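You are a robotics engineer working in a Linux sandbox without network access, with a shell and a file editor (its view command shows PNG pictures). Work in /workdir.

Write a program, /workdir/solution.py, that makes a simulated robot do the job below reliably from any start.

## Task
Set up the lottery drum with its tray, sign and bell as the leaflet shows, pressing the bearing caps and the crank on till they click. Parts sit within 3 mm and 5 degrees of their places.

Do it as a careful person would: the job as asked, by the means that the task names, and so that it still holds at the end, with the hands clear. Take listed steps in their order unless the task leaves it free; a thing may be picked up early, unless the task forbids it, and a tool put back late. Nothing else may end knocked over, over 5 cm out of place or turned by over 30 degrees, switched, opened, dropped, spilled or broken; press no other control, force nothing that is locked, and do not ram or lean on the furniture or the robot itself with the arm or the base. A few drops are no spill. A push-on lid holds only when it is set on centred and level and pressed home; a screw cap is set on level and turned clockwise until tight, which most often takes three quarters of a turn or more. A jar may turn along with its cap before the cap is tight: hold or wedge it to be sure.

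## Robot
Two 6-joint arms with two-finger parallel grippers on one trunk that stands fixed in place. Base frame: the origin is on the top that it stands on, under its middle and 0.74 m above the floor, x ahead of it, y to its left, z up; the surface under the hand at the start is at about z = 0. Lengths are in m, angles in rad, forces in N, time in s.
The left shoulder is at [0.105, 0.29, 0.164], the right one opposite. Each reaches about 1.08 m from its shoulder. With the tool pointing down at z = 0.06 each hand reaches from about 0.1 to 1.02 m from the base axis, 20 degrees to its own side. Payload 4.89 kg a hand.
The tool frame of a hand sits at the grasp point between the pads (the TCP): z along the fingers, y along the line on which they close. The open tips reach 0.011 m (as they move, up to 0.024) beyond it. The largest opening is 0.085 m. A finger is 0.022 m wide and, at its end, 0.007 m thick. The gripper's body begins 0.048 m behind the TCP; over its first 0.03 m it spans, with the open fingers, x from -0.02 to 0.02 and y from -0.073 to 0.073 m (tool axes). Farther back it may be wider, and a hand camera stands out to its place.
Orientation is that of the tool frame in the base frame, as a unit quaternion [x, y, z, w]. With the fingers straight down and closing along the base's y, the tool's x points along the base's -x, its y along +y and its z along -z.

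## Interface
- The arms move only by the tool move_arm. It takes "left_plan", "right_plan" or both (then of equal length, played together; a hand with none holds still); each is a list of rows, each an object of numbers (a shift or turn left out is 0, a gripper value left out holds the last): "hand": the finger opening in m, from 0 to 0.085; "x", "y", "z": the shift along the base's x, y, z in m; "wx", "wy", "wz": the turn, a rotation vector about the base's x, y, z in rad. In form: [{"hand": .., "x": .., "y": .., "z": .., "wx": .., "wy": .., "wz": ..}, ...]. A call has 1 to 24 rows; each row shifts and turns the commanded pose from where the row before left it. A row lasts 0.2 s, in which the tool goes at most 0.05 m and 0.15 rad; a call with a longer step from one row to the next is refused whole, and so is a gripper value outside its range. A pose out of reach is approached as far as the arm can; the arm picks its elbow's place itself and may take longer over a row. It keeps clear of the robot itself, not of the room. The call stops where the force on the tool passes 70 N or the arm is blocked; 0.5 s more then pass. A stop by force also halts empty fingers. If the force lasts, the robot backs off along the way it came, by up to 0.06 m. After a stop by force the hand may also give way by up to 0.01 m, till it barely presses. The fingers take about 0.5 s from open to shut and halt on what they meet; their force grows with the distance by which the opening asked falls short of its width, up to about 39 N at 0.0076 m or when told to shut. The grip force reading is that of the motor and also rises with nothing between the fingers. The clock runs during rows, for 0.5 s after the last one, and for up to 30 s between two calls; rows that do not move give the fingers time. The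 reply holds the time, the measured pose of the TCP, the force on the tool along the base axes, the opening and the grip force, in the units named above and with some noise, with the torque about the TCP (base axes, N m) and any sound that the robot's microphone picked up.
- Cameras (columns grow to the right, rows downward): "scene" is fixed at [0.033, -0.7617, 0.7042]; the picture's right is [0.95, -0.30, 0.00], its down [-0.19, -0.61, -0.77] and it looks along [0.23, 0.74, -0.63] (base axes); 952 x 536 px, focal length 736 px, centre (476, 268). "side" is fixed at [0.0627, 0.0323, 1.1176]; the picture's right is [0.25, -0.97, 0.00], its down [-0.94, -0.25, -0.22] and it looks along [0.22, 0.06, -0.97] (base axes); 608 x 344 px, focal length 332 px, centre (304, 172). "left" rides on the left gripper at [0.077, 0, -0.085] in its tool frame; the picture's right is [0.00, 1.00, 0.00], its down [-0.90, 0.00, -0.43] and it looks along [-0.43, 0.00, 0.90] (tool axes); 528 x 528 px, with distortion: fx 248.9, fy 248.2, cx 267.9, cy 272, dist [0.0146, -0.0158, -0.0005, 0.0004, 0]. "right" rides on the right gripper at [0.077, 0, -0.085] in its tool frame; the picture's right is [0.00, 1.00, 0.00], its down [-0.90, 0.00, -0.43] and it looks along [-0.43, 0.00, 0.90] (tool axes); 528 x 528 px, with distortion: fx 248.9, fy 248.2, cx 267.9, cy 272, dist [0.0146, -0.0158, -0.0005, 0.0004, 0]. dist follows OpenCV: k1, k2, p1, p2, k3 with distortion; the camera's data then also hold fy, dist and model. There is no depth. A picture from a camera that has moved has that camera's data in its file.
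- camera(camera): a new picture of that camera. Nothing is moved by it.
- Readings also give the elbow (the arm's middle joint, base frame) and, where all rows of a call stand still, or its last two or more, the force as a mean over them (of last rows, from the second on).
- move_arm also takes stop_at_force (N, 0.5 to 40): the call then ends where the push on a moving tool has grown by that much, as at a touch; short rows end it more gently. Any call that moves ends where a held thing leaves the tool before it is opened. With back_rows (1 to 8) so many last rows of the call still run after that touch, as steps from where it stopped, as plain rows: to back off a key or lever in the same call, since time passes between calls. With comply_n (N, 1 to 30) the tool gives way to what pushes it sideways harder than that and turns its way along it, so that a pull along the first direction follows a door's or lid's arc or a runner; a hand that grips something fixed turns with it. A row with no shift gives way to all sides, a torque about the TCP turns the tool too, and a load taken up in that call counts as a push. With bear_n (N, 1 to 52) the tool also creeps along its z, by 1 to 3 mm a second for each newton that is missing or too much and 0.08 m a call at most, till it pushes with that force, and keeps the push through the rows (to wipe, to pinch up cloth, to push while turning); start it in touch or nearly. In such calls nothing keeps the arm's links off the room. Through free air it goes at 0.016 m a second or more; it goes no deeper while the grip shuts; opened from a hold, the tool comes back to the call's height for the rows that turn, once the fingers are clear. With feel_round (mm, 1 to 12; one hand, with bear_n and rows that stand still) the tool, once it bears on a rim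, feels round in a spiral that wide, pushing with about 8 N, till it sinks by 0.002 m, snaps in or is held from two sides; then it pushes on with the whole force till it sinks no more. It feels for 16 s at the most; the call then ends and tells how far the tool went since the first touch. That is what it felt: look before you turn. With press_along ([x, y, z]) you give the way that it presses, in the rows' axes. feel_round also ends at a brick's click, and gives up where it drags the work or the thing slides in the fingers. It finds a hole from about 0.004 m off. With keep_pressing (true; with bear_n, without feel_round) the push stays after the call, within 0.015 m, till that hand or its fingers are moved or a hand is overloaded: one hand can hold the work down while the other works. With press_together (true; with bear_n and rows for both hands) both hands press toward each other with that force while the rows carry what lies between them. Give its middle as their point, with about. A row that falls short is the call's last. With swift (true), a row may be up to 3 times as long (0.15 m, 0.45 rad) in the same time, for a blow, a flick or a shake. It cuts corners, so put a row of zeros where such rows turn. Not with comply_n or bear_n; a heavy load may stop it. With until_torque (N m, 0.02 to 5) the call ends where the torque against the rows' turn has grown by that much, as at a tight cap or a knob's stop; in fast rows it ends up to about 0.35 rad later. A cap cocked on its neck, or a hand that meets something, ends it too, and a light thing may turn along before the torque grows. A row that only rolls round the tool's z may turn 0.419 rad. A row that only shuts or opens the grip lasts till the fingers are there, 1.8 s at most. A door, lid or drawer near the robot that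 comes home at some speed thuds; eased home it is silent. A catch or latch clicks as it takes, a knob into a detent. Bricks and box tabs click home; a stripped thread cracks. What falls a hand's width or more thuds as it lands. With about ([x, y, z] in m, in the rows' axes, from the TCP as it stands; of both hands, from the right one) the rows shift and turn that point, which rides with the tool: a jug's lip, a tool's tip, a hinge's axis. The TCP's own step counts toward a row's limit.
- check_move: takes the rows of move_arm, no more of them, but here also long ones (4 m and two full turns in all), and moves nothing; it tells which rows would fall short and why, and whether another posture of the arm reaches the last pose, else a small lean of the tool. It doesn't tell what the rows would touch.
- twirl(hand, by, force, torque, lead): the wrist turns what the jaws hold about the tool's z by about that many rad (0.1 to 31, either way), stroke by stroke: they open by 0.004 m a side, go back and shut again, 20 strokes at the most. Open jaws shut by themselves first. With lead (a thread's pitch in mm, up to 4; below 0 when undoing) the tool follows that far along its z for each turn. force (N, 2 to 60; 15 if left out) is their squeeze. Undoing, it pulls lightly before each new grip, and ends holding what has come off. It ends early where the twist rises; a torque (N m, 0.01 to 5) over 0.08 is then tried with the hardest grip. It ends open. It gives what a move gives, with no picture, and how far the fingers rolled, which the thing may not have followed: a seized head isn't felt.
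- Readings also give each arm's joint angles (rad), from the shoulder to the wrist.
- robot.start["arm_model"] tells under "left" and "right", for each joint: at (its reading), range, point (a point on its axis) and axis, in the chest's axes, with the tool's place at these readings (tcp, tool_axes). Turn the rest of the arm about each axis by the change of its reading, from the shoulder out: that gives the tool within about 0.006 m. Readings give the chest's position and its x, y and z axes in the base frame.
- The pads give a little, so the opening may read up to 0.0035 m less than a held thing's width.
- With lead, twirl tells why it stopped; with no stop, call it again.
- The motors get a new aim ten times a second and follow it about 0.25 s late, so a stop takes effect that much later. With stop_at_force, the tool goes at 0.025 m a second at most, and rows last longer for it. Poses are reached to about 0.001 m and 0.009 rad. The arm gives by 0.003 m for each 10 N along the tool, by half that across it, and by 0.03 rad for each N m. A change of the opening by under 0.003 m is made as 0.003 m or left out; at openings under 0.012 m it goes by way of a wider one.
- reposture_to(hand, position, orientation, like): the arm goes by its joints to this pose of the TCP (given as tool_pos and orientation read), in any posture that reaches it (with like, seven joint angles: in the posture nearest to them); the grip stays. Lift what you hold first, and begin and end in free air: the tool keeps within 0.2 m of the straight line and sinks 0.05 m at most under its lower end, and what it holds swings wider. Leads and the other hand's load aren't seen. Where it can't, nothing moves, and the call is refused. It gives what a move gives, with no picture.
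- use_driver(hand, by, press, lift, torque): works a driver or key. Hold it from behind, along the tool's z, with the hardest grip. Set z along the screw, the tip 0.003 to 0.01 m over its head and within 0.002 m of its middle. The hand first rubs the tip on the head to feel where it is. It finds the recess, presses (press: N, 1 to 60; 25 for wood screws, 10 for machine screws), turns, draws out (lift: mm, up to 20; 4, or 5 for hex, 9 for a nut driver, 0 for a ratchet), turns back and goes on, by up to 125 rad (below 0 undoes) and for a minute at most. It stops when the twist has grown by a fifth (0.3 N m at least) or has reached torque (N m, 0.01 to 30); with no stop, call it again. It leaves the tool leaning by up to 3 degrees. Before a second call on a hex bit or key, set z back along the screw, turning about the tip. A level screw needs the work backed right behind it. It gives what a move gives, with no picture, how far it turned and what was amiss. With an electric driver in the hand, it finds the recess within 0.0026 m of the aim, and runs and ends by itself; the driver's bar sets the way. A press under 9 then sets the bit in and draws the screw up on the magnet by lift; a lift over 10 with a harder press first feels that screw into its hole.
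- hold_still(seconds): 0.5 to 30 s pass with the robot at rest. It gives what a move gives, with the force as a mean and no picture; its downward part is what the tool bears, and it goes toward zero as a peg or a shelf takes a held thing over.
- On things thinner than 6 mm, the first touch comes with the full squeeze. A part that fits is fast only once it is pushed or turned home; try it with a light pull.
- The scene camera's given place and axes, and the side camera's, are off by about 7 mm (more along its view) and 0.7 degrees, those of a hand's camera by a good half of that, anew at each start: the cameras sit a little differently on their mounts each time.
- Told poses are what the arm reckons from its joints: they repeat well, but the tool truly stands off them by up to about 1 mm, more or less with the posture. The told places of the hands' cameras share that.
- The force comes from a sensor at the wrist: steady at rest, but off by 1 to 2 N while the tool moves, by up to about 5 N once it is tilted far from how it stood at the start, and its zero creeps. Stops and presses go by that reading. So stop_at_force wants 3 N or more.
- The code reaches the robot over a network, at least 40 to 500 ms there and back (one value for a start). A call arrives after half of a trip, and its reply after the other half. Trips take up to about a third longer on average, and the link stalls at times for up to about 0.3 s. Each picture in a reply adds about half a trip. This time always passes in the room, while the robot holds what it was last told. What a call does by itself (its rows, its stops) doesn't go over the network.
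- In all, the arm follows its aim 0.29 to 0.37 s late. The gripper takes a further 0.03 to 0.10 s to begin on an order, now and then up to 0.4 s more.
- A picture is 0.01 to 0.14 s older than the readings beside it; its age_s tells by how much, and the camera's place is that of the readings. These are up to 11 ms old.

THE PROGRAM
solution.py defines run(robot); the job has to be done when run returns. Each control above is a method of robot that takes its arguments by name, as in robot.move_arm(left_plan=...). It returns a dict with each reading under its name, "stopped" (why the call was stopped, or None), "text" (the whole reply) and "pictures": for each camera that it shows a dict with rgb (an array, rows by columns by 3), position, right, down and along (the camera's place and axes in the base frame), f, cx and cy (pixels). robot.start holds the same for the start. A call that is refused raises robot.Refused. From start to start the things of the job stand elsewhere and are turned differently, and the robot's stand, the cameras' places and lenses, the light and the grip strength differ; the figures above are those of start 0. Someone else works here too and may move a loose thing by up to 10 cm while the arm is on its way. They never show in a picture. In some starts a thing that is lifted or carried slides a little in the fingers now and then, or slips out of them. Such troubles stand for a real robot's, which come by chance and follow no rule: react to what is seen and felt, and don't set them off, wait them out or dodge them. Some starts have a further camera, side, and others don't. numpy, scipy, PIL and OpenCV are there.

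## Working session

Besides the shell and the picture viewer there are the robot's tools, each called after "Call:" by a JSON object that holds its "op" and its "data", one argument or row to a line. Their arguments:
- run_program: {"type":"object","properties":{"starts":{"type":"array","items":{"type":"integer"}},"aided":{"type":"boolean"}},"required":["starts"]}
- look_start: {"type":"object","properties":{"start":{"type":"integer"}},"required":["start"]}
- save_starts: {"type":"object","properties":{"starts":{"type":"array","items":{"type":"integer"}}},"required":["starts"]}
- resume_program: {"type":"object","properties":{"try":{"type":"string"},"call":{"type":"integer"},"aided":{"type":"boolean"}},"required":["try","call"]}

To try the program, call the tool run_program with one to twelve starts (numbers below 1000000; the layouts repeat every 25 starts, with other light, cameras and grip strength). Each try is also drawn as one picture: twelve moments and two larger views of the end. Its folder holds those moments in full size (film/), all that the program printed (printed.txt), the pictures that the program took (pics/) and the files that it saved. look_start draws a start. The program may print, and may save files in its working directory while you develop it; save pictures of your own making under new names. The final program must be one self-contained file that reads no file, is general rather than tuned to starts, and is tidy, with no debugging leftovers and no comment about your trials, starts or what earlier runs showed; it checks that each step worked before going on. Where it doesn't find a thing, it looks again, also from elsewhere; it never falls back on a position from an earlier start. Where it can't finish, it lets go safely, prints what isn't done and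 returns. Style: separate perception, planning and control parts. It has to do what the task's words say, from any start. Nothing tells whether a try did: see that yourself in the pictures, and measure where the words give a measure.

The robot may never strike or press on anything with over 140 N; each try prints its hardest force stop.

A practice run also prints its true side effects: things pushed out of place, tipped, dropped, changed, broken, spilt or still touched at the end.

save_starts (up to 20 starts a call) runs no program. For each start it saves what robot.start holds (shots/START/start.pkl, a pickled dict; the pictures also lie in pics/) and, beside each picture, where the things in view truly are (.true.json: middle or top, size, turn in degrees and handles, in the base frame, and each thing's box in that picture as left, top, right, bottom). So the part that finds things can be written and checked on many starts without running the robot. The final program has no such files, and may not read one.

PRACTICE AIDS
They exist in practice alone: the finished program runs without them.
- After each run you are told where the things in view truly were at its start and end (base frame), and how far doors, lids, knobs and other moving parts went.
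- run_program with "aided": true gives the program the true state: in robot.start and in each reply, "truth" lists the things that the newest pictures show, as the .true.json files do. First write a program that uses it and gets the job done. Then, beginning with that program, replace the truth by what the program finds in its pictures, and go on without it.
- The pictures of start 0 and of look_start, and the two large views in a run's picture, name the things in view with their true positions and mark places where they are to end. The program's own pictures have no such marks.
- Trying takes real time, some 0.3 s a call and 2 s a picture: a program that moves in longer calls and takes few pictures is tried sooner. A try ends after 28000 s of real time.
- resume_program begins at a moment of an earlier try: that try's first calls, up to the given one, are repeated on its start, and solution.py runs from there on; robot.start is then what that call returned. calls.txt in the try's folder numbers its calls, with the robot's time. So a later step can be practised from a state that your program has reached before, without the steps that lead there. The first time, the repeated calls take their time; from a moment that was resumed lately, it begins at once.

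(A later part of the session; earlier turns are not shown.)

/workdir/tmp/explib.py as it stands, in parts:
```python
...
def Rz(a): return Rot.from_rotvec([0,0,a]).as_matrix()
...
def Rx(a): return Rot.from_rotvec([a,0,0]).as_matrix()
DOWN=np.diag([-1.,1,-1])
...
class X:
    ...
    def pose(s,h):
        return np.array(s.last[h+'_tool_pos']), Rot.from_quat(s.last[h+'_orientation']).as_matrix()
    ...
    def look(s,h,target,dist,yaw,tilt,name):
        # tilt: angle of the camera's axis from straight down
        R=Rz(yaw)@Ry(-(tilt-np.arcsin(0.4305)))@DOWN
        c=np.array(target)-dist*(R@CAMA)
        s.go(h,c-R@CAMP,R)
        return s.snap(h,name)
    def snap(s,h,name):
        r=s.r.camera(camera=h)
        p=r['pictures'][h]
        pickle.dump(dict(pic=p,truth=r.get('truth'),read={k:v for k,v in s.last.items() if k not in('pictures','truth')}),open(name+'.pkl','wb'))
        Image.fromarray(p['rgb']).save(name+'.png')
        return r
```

View /workdir/tmp/a.png

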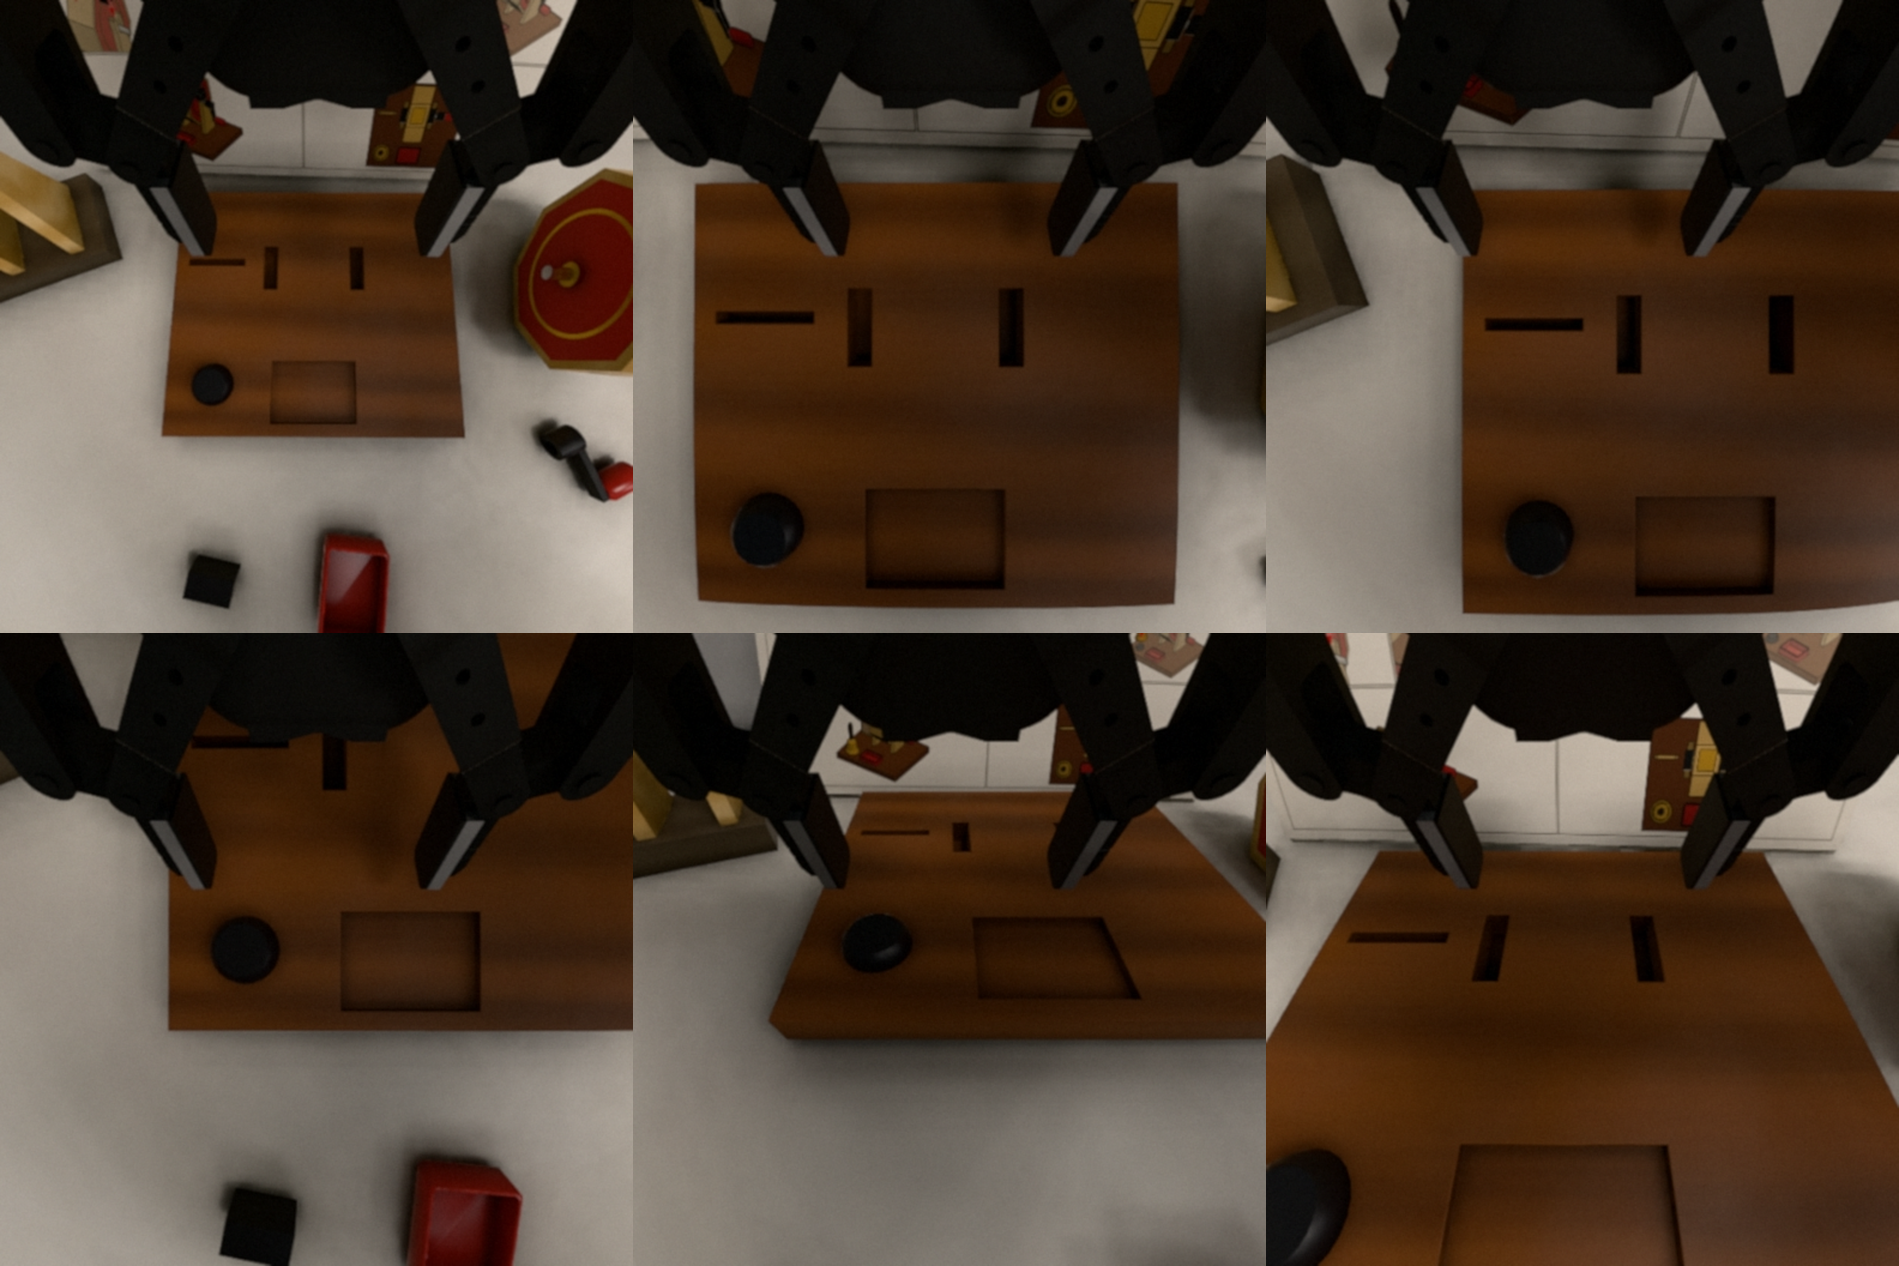

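View /workdir/tmp/b.png

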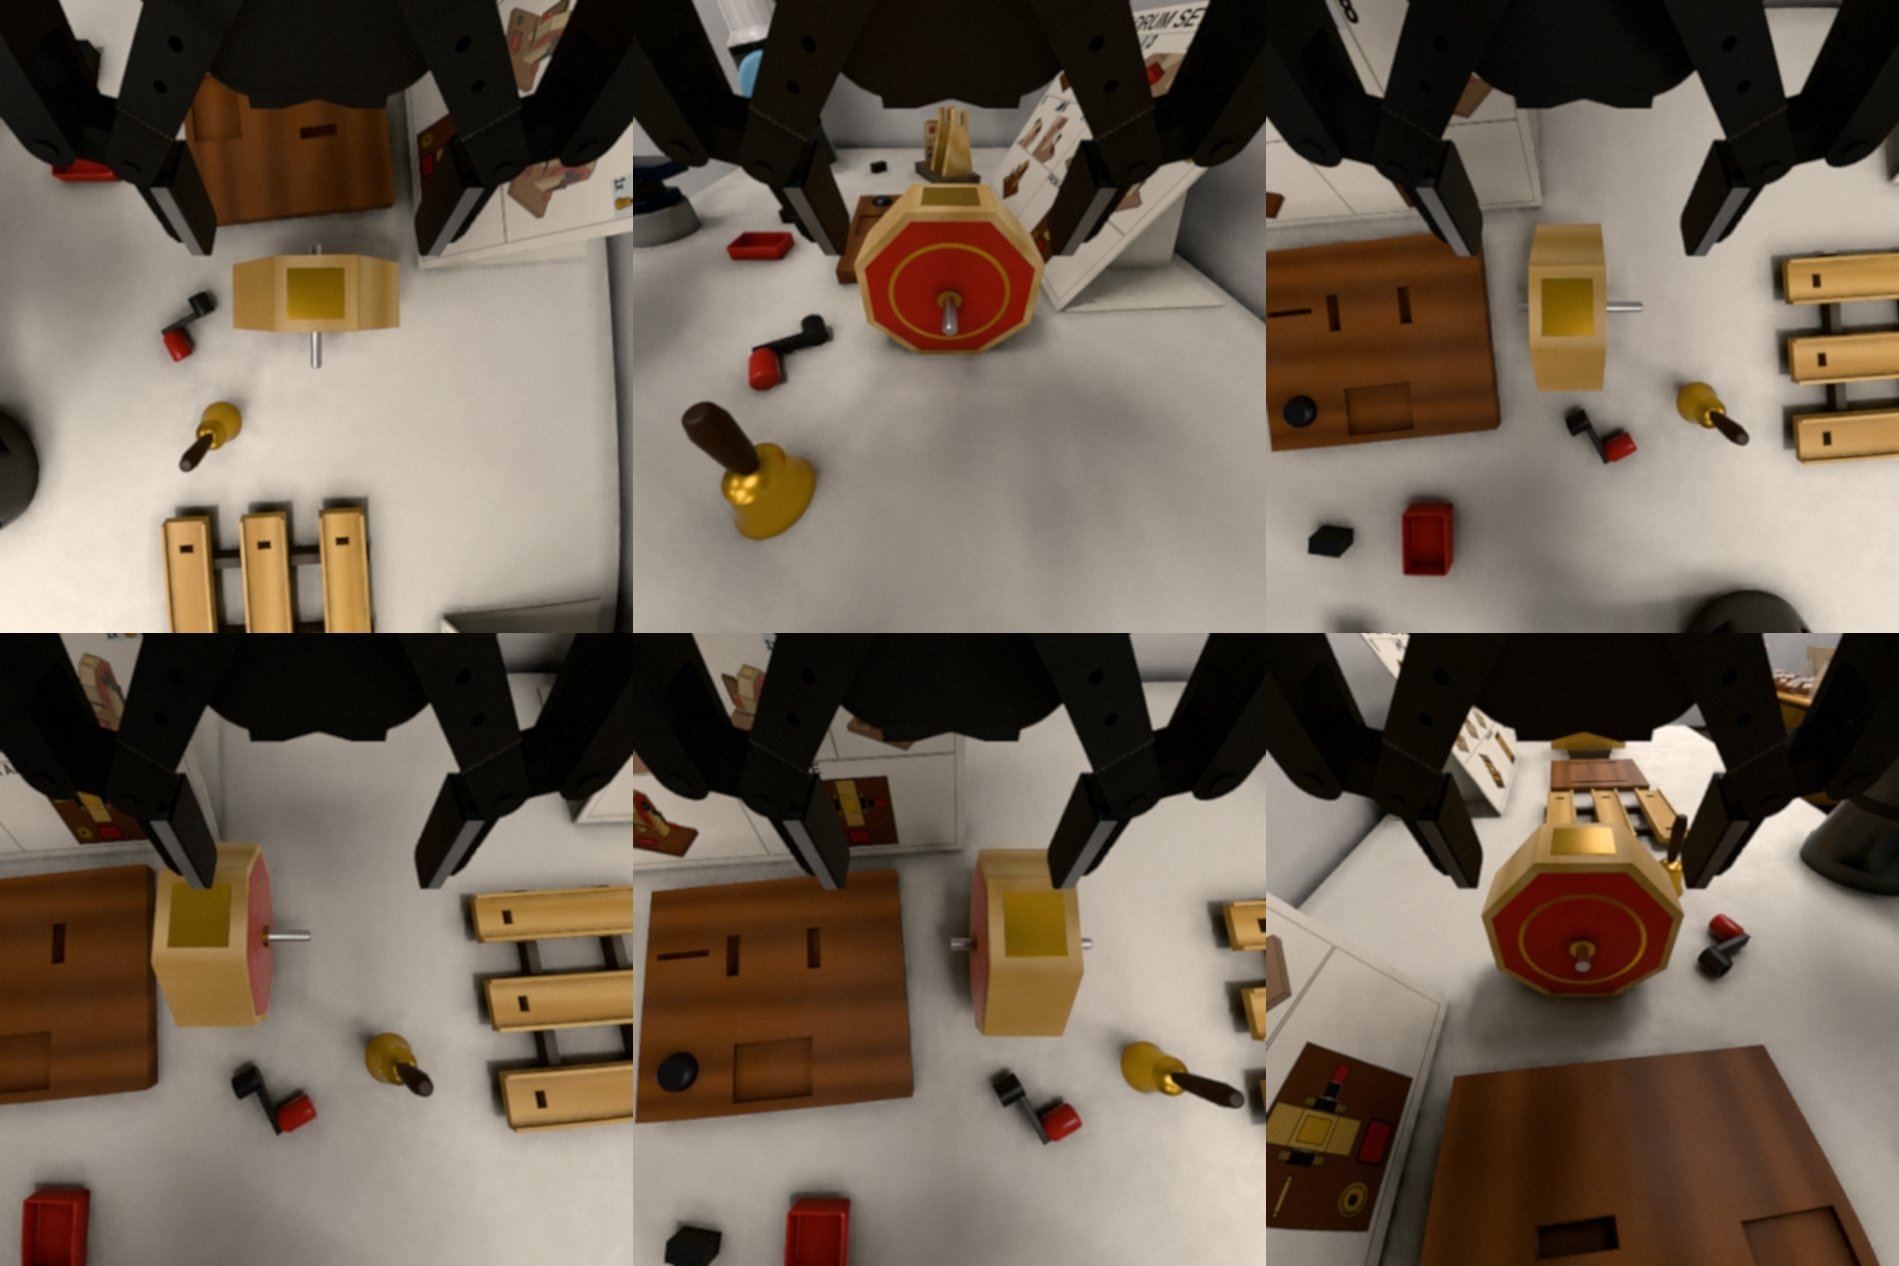

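View /workdir/tmp/c.png

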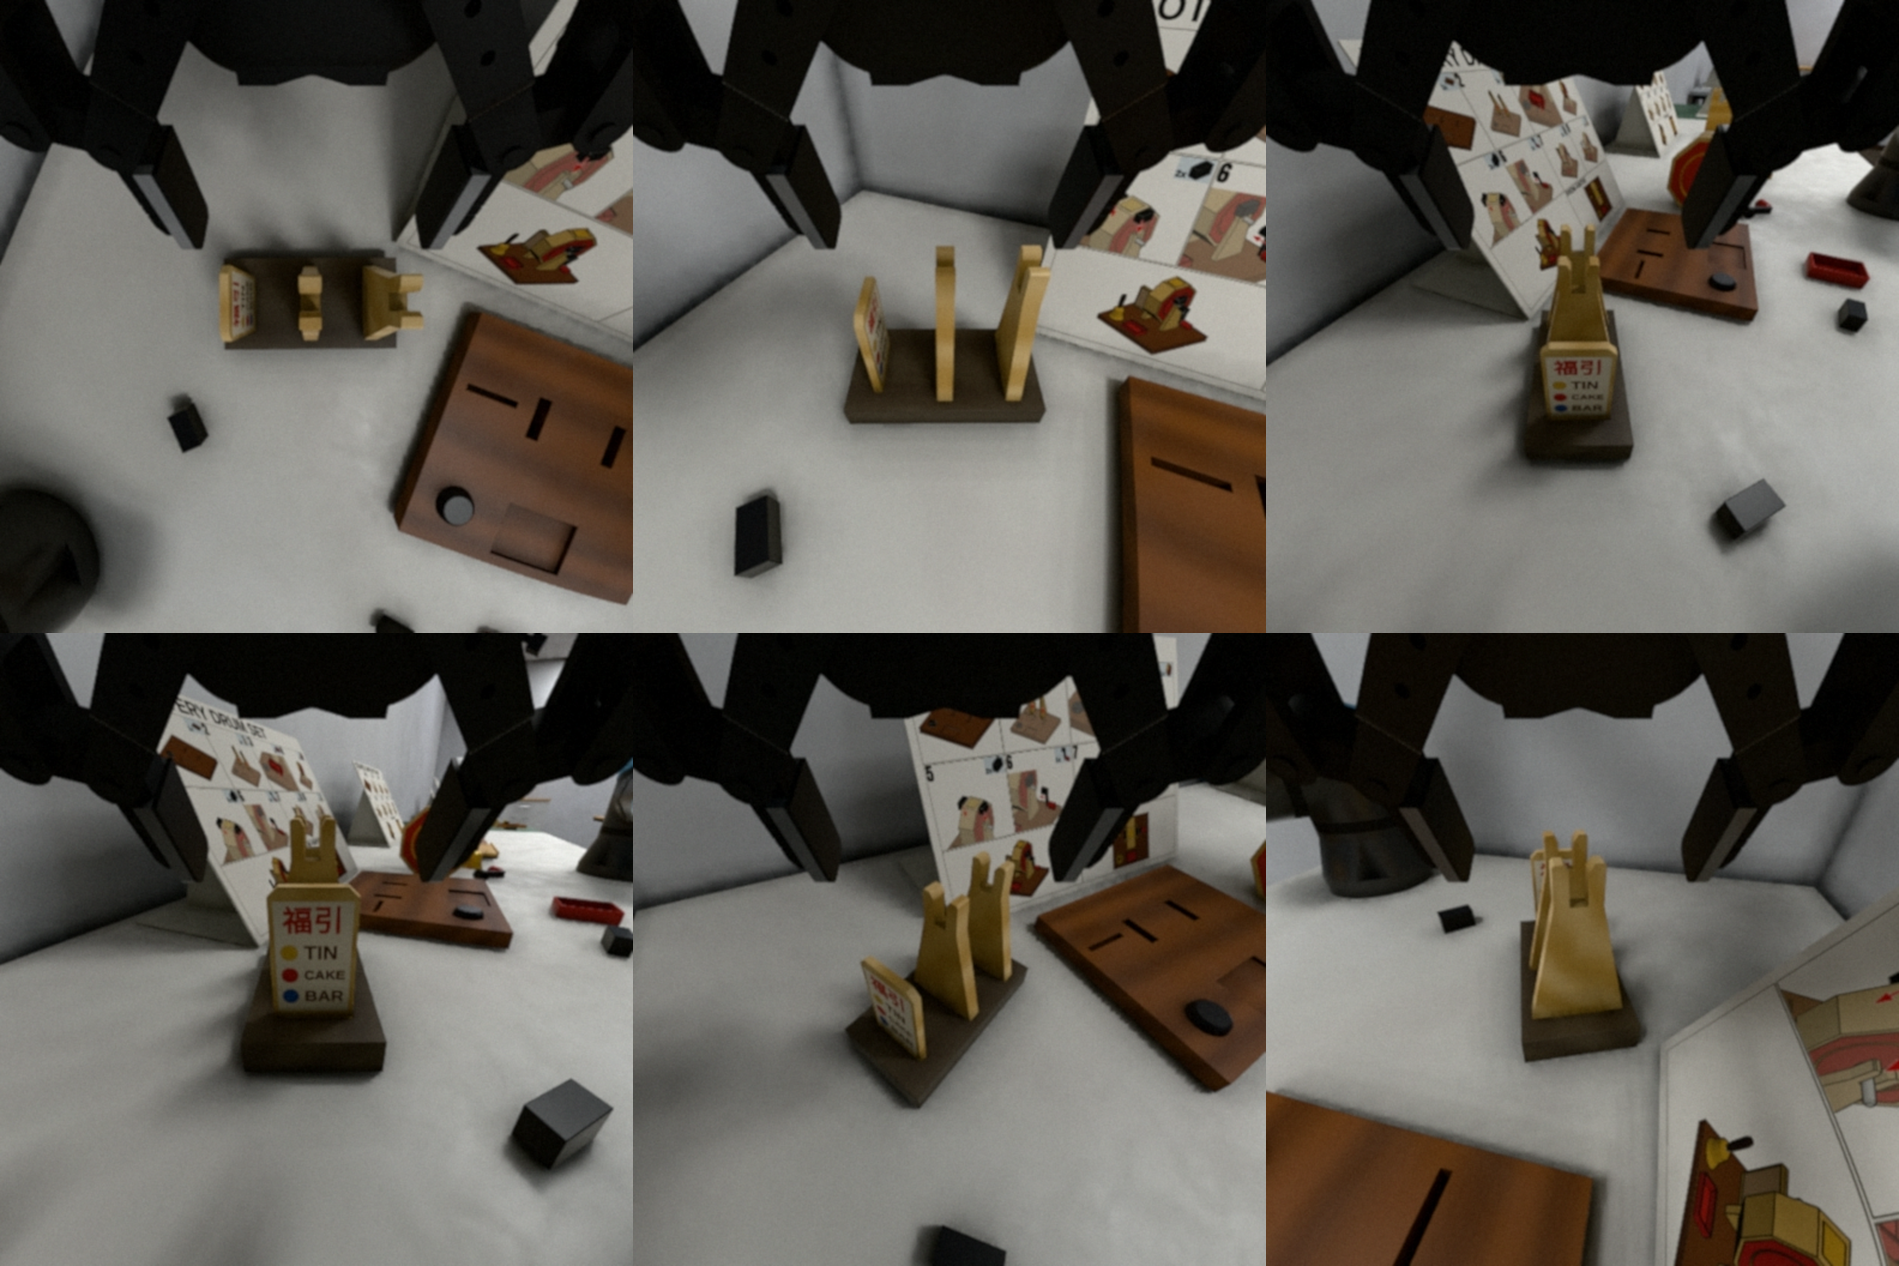

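View /workdir/tmp/d.png

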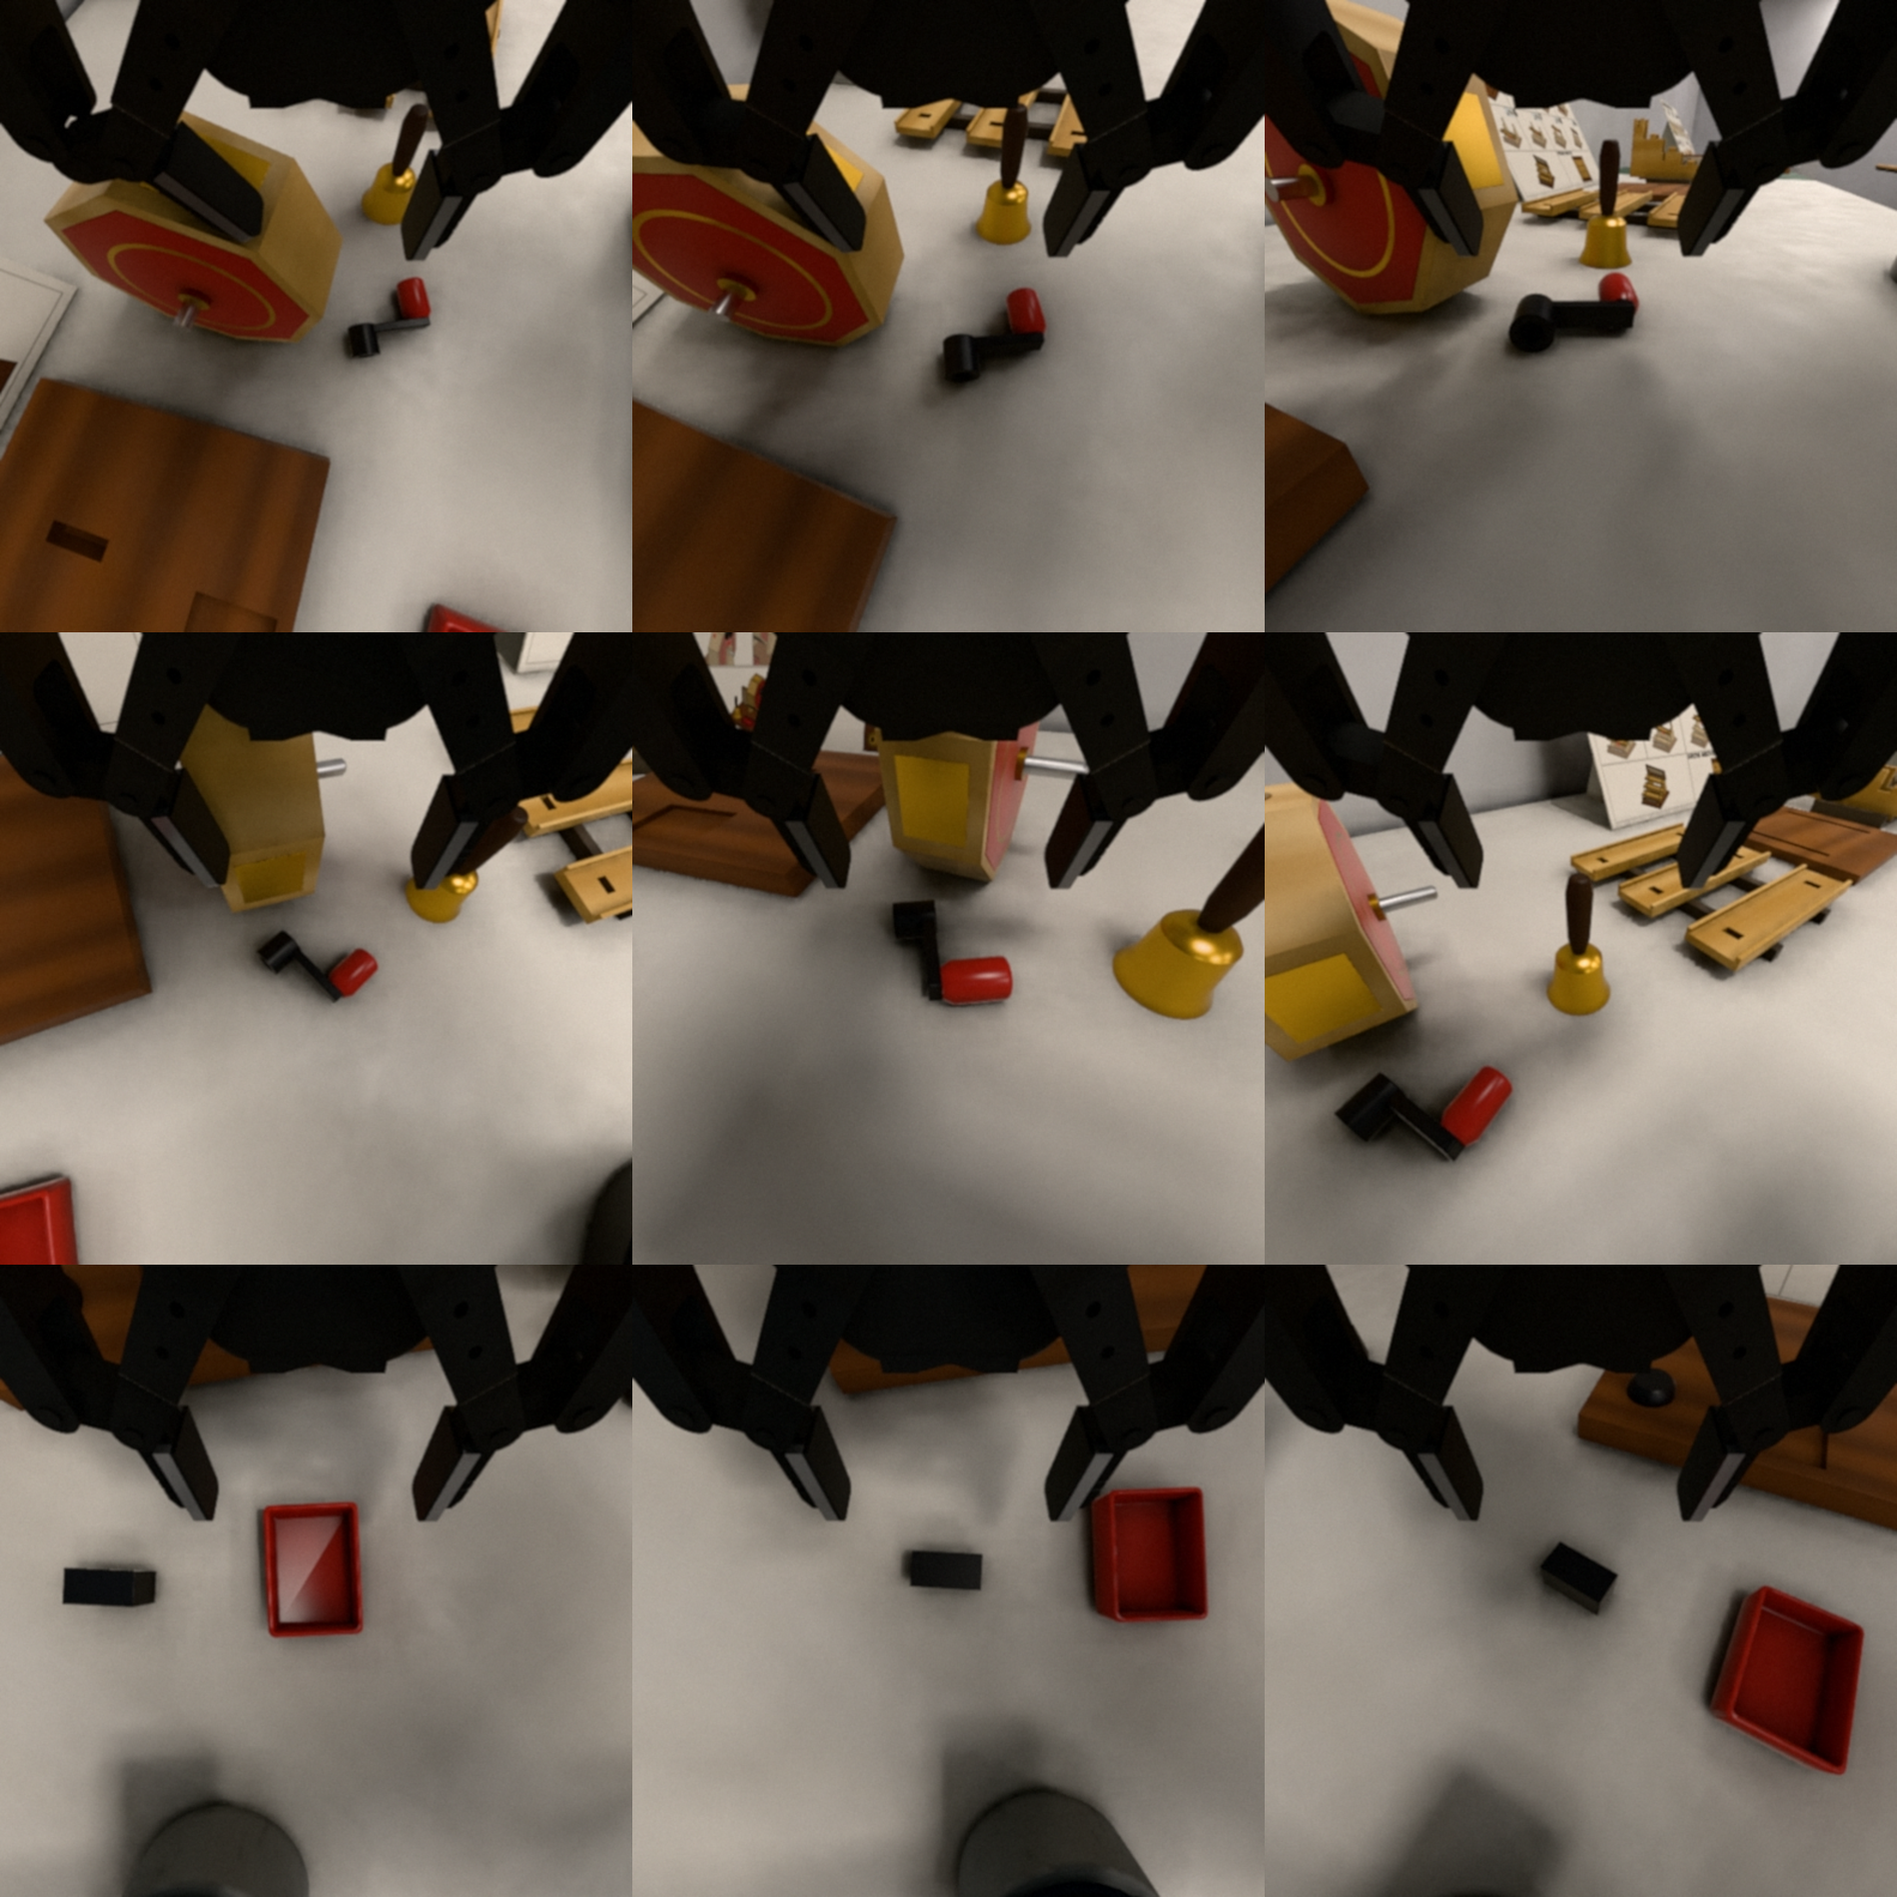

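```bash
cd /workdir; cat > tmp/explib2.py <<'E'
class Y(X):
    def __init__(s,robot):
        X.__init__(s,robot); s.cmd={h:s.pose(h) for h in('left','right')}
    def go(s,h,p,R=None,hand=None,step=0.045,wait=0,quiet=False,**kw):
        p0,R0=s.cmd[h]
        if R is None: R=R0
        if p is None: p=p0
        p=np.array(p,float)
        d=p-p0; w=Rot.from_matrix(R@R0.T).as_rotvec()
        n=max(1,int(np.ceil(max(np.linalg.norm(d)/step,np.linalg.norm(w)/0.14))))
        row=dict(zip(['x','y','z','wx','wy','wz'],map(float,np.r_[d,w]/n)))
        if hand is not None: row['hand']=hand
        rows=[row]*n+[{'x':0.0}]*wait
        s.cmd[h]=(p,R)
        for i in range(0,len(rows),24):
            s.last=s.r.move_arm(**{h+'_plan':rows[i:i+24]},**kw)
            if s.last['stopped']: print('STOP',s.last['stopped']); s.cmd[h]=s.pose(h); break
        p1,R1=s.pose(h)
        if not quiet: print('go',h,np.round(p,4),'err',np.round((p1-p)*1000,1),np.round(np.degrees(Rot.from_matrix(R1@R.T).as_rotvec()),2),'F',s.last[h+'_wrist_force'],s.last[h+'_moment'],'w',s.last[h+'_width'],s.last[h+'_gripper_force'],s.last['clock'],[k+str(v) for k,v in s.last.items() if not k.startswith(('left','right','chest')) and k not in('stopped','text','clock','truth','pictures')])
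        return s.last
    def by(s,h,d,**kw): return s.go(h,s.cmd[h][0]+np.array(d),**kw)
E
cat tmp/explib.py tmp/explib2.py > solution.py; cat >> solution.py <<'E'
def run(robot):
    x=Y(robot); D=np.radians
    x.go('right',[0.38,-0.15,0.35])
    L=np.array([0.33,0.25,0.27])
    x.go('left',L)
    for i in range(2): x.by('left',[0,0,0])
    for i in range(5): x.by('left',[0.0002,0,0])
    for i in range(4): x.by('left',[-0.0005,0,0])
    for i in range(4): x.by('left',[0,0.0005,0])
    for i in range(3): x.by('left',[0,-0.002,0],wait=2)
    for i in range(3): x.by('left',[0,0,0.01],wait=2)
    for i in range(3): x.go('left',None,Rz(0.002)@x.cmd['left'][1])
    x.go('left',L,DOWN)
    x.look('right',L+[0,0,0.09],0.26,D(90),D(90),'g_side85')
    x.go('left',L,Rz(D(-90))@DOWN); x.snap('right','g_back85'); x.snap('left','own85')
    for w in (0.06,0.037,0.022,0.012,0.0):
        x.go('left',None,hand=w); x.snap('right',f'g_back{int(w*1000)}'); x.snap('left',f'own{int(w*1000)}')
    x.go('left',L,Rz(D(90))@DOWN); x.snap('right','g_front0')
    x.go('left',L,DOWN); x.snap('right','g_side0')
    def pick(p,yaw,w,name,z,lift=0.25):
        x.go('left',[p[0],p[1],lift],Rz(yaw)@DOWN,hand=w)
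        x.go('left',[p[0],p[1],z+0.03])
        x.go('left',[p[0],p[1],z],stop_at_force=8)
        x.snap('left',name+'_pre')
        x.go('left',None,hand=0.0)
        x.go('left',[p[0],p[1],z+0.03],step=0.01)
        x.go('left',[p[0],p[1],lift],wait=3)
        x.snap('left',name+'_own')
    def put(p,yaw,w,z,lift=0.25):
        x.go('left',[p[0],p[1],lift],Rz(yaw)@DOWN)
        x.go('left',[p[0],p[1],z+0.03])
        x.go('left',[p[0],p[1],z],stop_at_force=8)
        x.go('left',None,hand=w)
        x.go('left',[p[0],p[1],lift])
    p=[0.456,0.247]
    pick(p,D(29),0.035,'post',0.122,0.28)
    x.go('left',L+[0,0,0.06],DOWN)
    x.look('right',L+[0,0,0.01],0.17,D(90),D(90),'post_face')
    x.go('left',None,Rz(D(-90))@DOWN); x.snap('right','post_edge')
    x.go('left',L+[0,0,0.11]); x.snap('right','post_edge2')
    x.go('left',None,DOWN); x.snap('right','post_face2')
    put(p,D(29),0.035,0.122,0.28)
    p=[0.403,0.343]
    pick(p,D(29),0.03,'sign',0.095,0.28)
    x.go('left',L+[0,0,0.06],DOWN); x.snap('right','sign_face')
    x.go('left',None,Rz(D(-90))@DOWN); x.snap('right','sign_edge')
    put(p,D(29),0.03,0.095,0.28)
    x.look('right',L+[0,0,0.06],0.22,D(90),D(90),'dummy')
    p=[0.268,0.34]
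    pick(p,D(-38),0.06,'cap',0.026,0.28)
    x.go('left',L+[0,0,0.12],Rz(D(-90))@DOWN)
    x.go('left',L+[0,-0.05,0.12],Rx(D(-30))@Rz(D(-90))@DOWN); x.snap('right','cap_under')
    x.go('left',L+[0,-0.07,0.09],Rx(D(-60))@Rz(D(-90))@DOWN); x.snap('right','cap_under2')
E
```

```text
(no output)
```

Call:
{"op": "run_program", "data": {
  "starts": [0],
  "aided": true
}}

```text
start 0: the program ran to its end; ended at 155 s after 105 calls; force stops 1, the hardest at 73 N; side effects: lottery cap is still touched; picture: runs/005_start0/film.png
truly, at the start (base frame, m): lottery drum base middle [0.409, 0.011, 0.016], turned -82.0 degrees; drum post middle [0.43, 0.295, 0.074], turned 29.0 degrees; drum post middle [0.456, 0.247, 0.074], turned 29.0 degrees; lottery drum middle [0.452, -0.213, 0.069], turned 92.0 degrees; ball tray middle [0.188, -0.053, 0.01], turned 2.0 degrees; hand bell middle [0.348, -0.351, 0.048], turned -112.0 degrees; prize sign middle [0.403, 0.343, 0.06], turned 29.0 degrees; bearing cap middle [0.179, 0.058, 0.011], turned -93.0 degrees; bearing cap middle [0.268, 0.34, 0.011], turned -128.0 degrees; drum crank middle [0.312, -0.241, 0.011], turned -150.0 degrees; lottery drum leaflet middle [0.641, 0.052, 0.133], turned -84.0 degrees; post rack middle [0.43, 0.295, 0.012], turned -61.0 degrees
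truly, at the end (base frame, m): lottery drum base middle [0.409, 0.011, 0.016], turned -82.0 degrees; drum post middle [0.429, 0.295, 0.074], turned 29.0 degrees; drum post middle [0.456, 0.247, 0.074], turned 29.0 degrees; lottery drum middle [0.452, -0.213, 0.069], turned 92.0 degrees; ball tray middle [0.188, -0.053, 0.01], turned 2.0 degrees; hand bell middle [0.348, -0.351, 0.048], turned -112.0 degrees; prize sign middle [0.404, 0.342, 0.06], turned 29.0 degrees; bearing cap middle [0.179, 0.058, 0.011], turned -93.0 degrees; bearing cap middle [0.329, 0.154, 0.36], turned -180.0 degrees; drum crank middle [0.312, -0.241, 0.011], turned -150.0 degrees; post rack middle [0.429, 0.295, 0.012], turned -61.0 degrees; lottery drum leaflet middle [0.641, 0.052, 0.133], turned -84.0 degrees
rdest at 73 N']
go left [0.403 0.343 0.28 ] err [-1.1  0.2 -1.9] [-1.99  2.68 -0.4 ] F [-0.1, -0.7, 0.2] [0.11, -0.04, 0.0] w 0.0059 37.7 125.3 ['stops so far1, the hardest at 73 N']
go left [0.403 0.343 0.125] err [-1.   0.3 -1.3] [-1.86  2.6  -0.51] F [0.7, 0.3, 0.5] [-0.02, 0.09, 0.0] w 0.0059 37.3 127.1 ['stops so far1, the hardest at 73 N']
go left [0.403 0.343 0.095] err [-0.7  0.4 -2. ] [-1.86  2.6  -0.51] F [0.2, 0.2, 0.8] [-0.02, 0.05, 0.01] w 0.0059 37.1 129.2 ['stops so far1, the hardest at 73 N']
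go left [0.403 0.343 0.095] err [-0.7  0.5 -2.1] [-1.86  2.6  -0.04] F [0.1, 0.1, 0.9] [0.01, 0.02, 0.0] w 0.0301 0.1 130.6 ['stops so far1, the hardest at 73 N']
go left [0.403 0.343 0.28 ] err [-1.4  0.1 -2.6] [-1.86  2.6  -0.04] F [0.2, 0.1, 0.1] [-0.01, 0.06, -0.03] w 0.0301 0.2 132.7 ['stops so far1, the hardest at 73 N']
go right [0.33   0.1399 0.3629] err [-3.7 -3.5 31.3] [ 2.05 -5.41  0.52] F [1.1, -0.3, -0.8] [0.05, 0.14, 0.03] w 0.0851 0.1 134.0 ['stops so far1, the hardest at 73 N']
go left [0.268 0.34  0.28 ] err [-0.9  0.6 -2.2] [ 1.66  2.7  -0.17] F [0.7, 0.0, 0.6] [0.01, 0.1, 0.0] w 0.0599 0.1 137.4 ['stops so far1, the hardest at 73 N']
go left [0.268 0.34  0.056] err [-1.3  0.1 -1.5] [ 1.66  2.7  -0.07] F [0.1, 0.1, 0.8] [-0.02, 0.0, 0.01] w 0.0599 0.1 139.4 ['stops so far1, the hardest at 73 N']
go left [0.268 0.34  0.026] err [-1.1 -0.1 14.5] [ 1.66  2.7  -0.07] F [-0.2, -0.4, 1.0] [0.06, -0.03, 0.0] w 0.0599 0.0 140.9 ['stops so far1, the hardest at 73 N']
go left [0.268 0.34  0.026] err [-1.2 -0.1 14.6] [ 1.66  2.7  -0.07] F [-0.4, -0.2, 1.2] [0.03, -0.04, 0.0] w 0.0373 38.4 142.8 ['stops so far1, the hardest at 73 N']
go left [0.268 0.34  0.056] err [-1.8  0.  14.3] [ 1.66  2.7  -0.07] F [0.5, 0.0, 0.1] [0.02, 0.09, -0.02] w 0.0373 38.9 144.4 ['stops so far1, the hardest at 73 N']
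go left [0.268 0.34  0.28 ] err [-1.3  0.8 14.5] [ 1.66  2.7  -0.07] F [0.6, 0.0, -0.2] [0.0, 0.08, -0.01] w 0.0373 38.5 147.0 ['stops so far1, the hardest at 73 N']
go left [0.33 0.25 0.39] err [-0.8 -0.1 13.6] [ 3.08  0.32 -0.08] F [0.1, 0.2, 0.3] [-0.04, 0.03, -0.01] w 0.0373 39.1 149.9 ['stops so far1, the hardest at 73 N']
go left [0.33 0.2  0.39] err [-1.   0.  14.3] [ 3.42  0.15 -0.38] F [0.6, -0.1, -1.9] [-0.07, 0.08, -0.05] w 0.0373 38.6 151.7 ['stops so far1, the hardest at 73 N']
go left [0.33 0.18 0.36] err [-1.   0.1 13.7] [ 3.06 -0.04 -0.07] F [1.1, -0.2, -2.9] [-0.22, 0.07, -0.09] w 0.0373 38.7 154.1 ['stops so far1, the hardest at 73 N']
```

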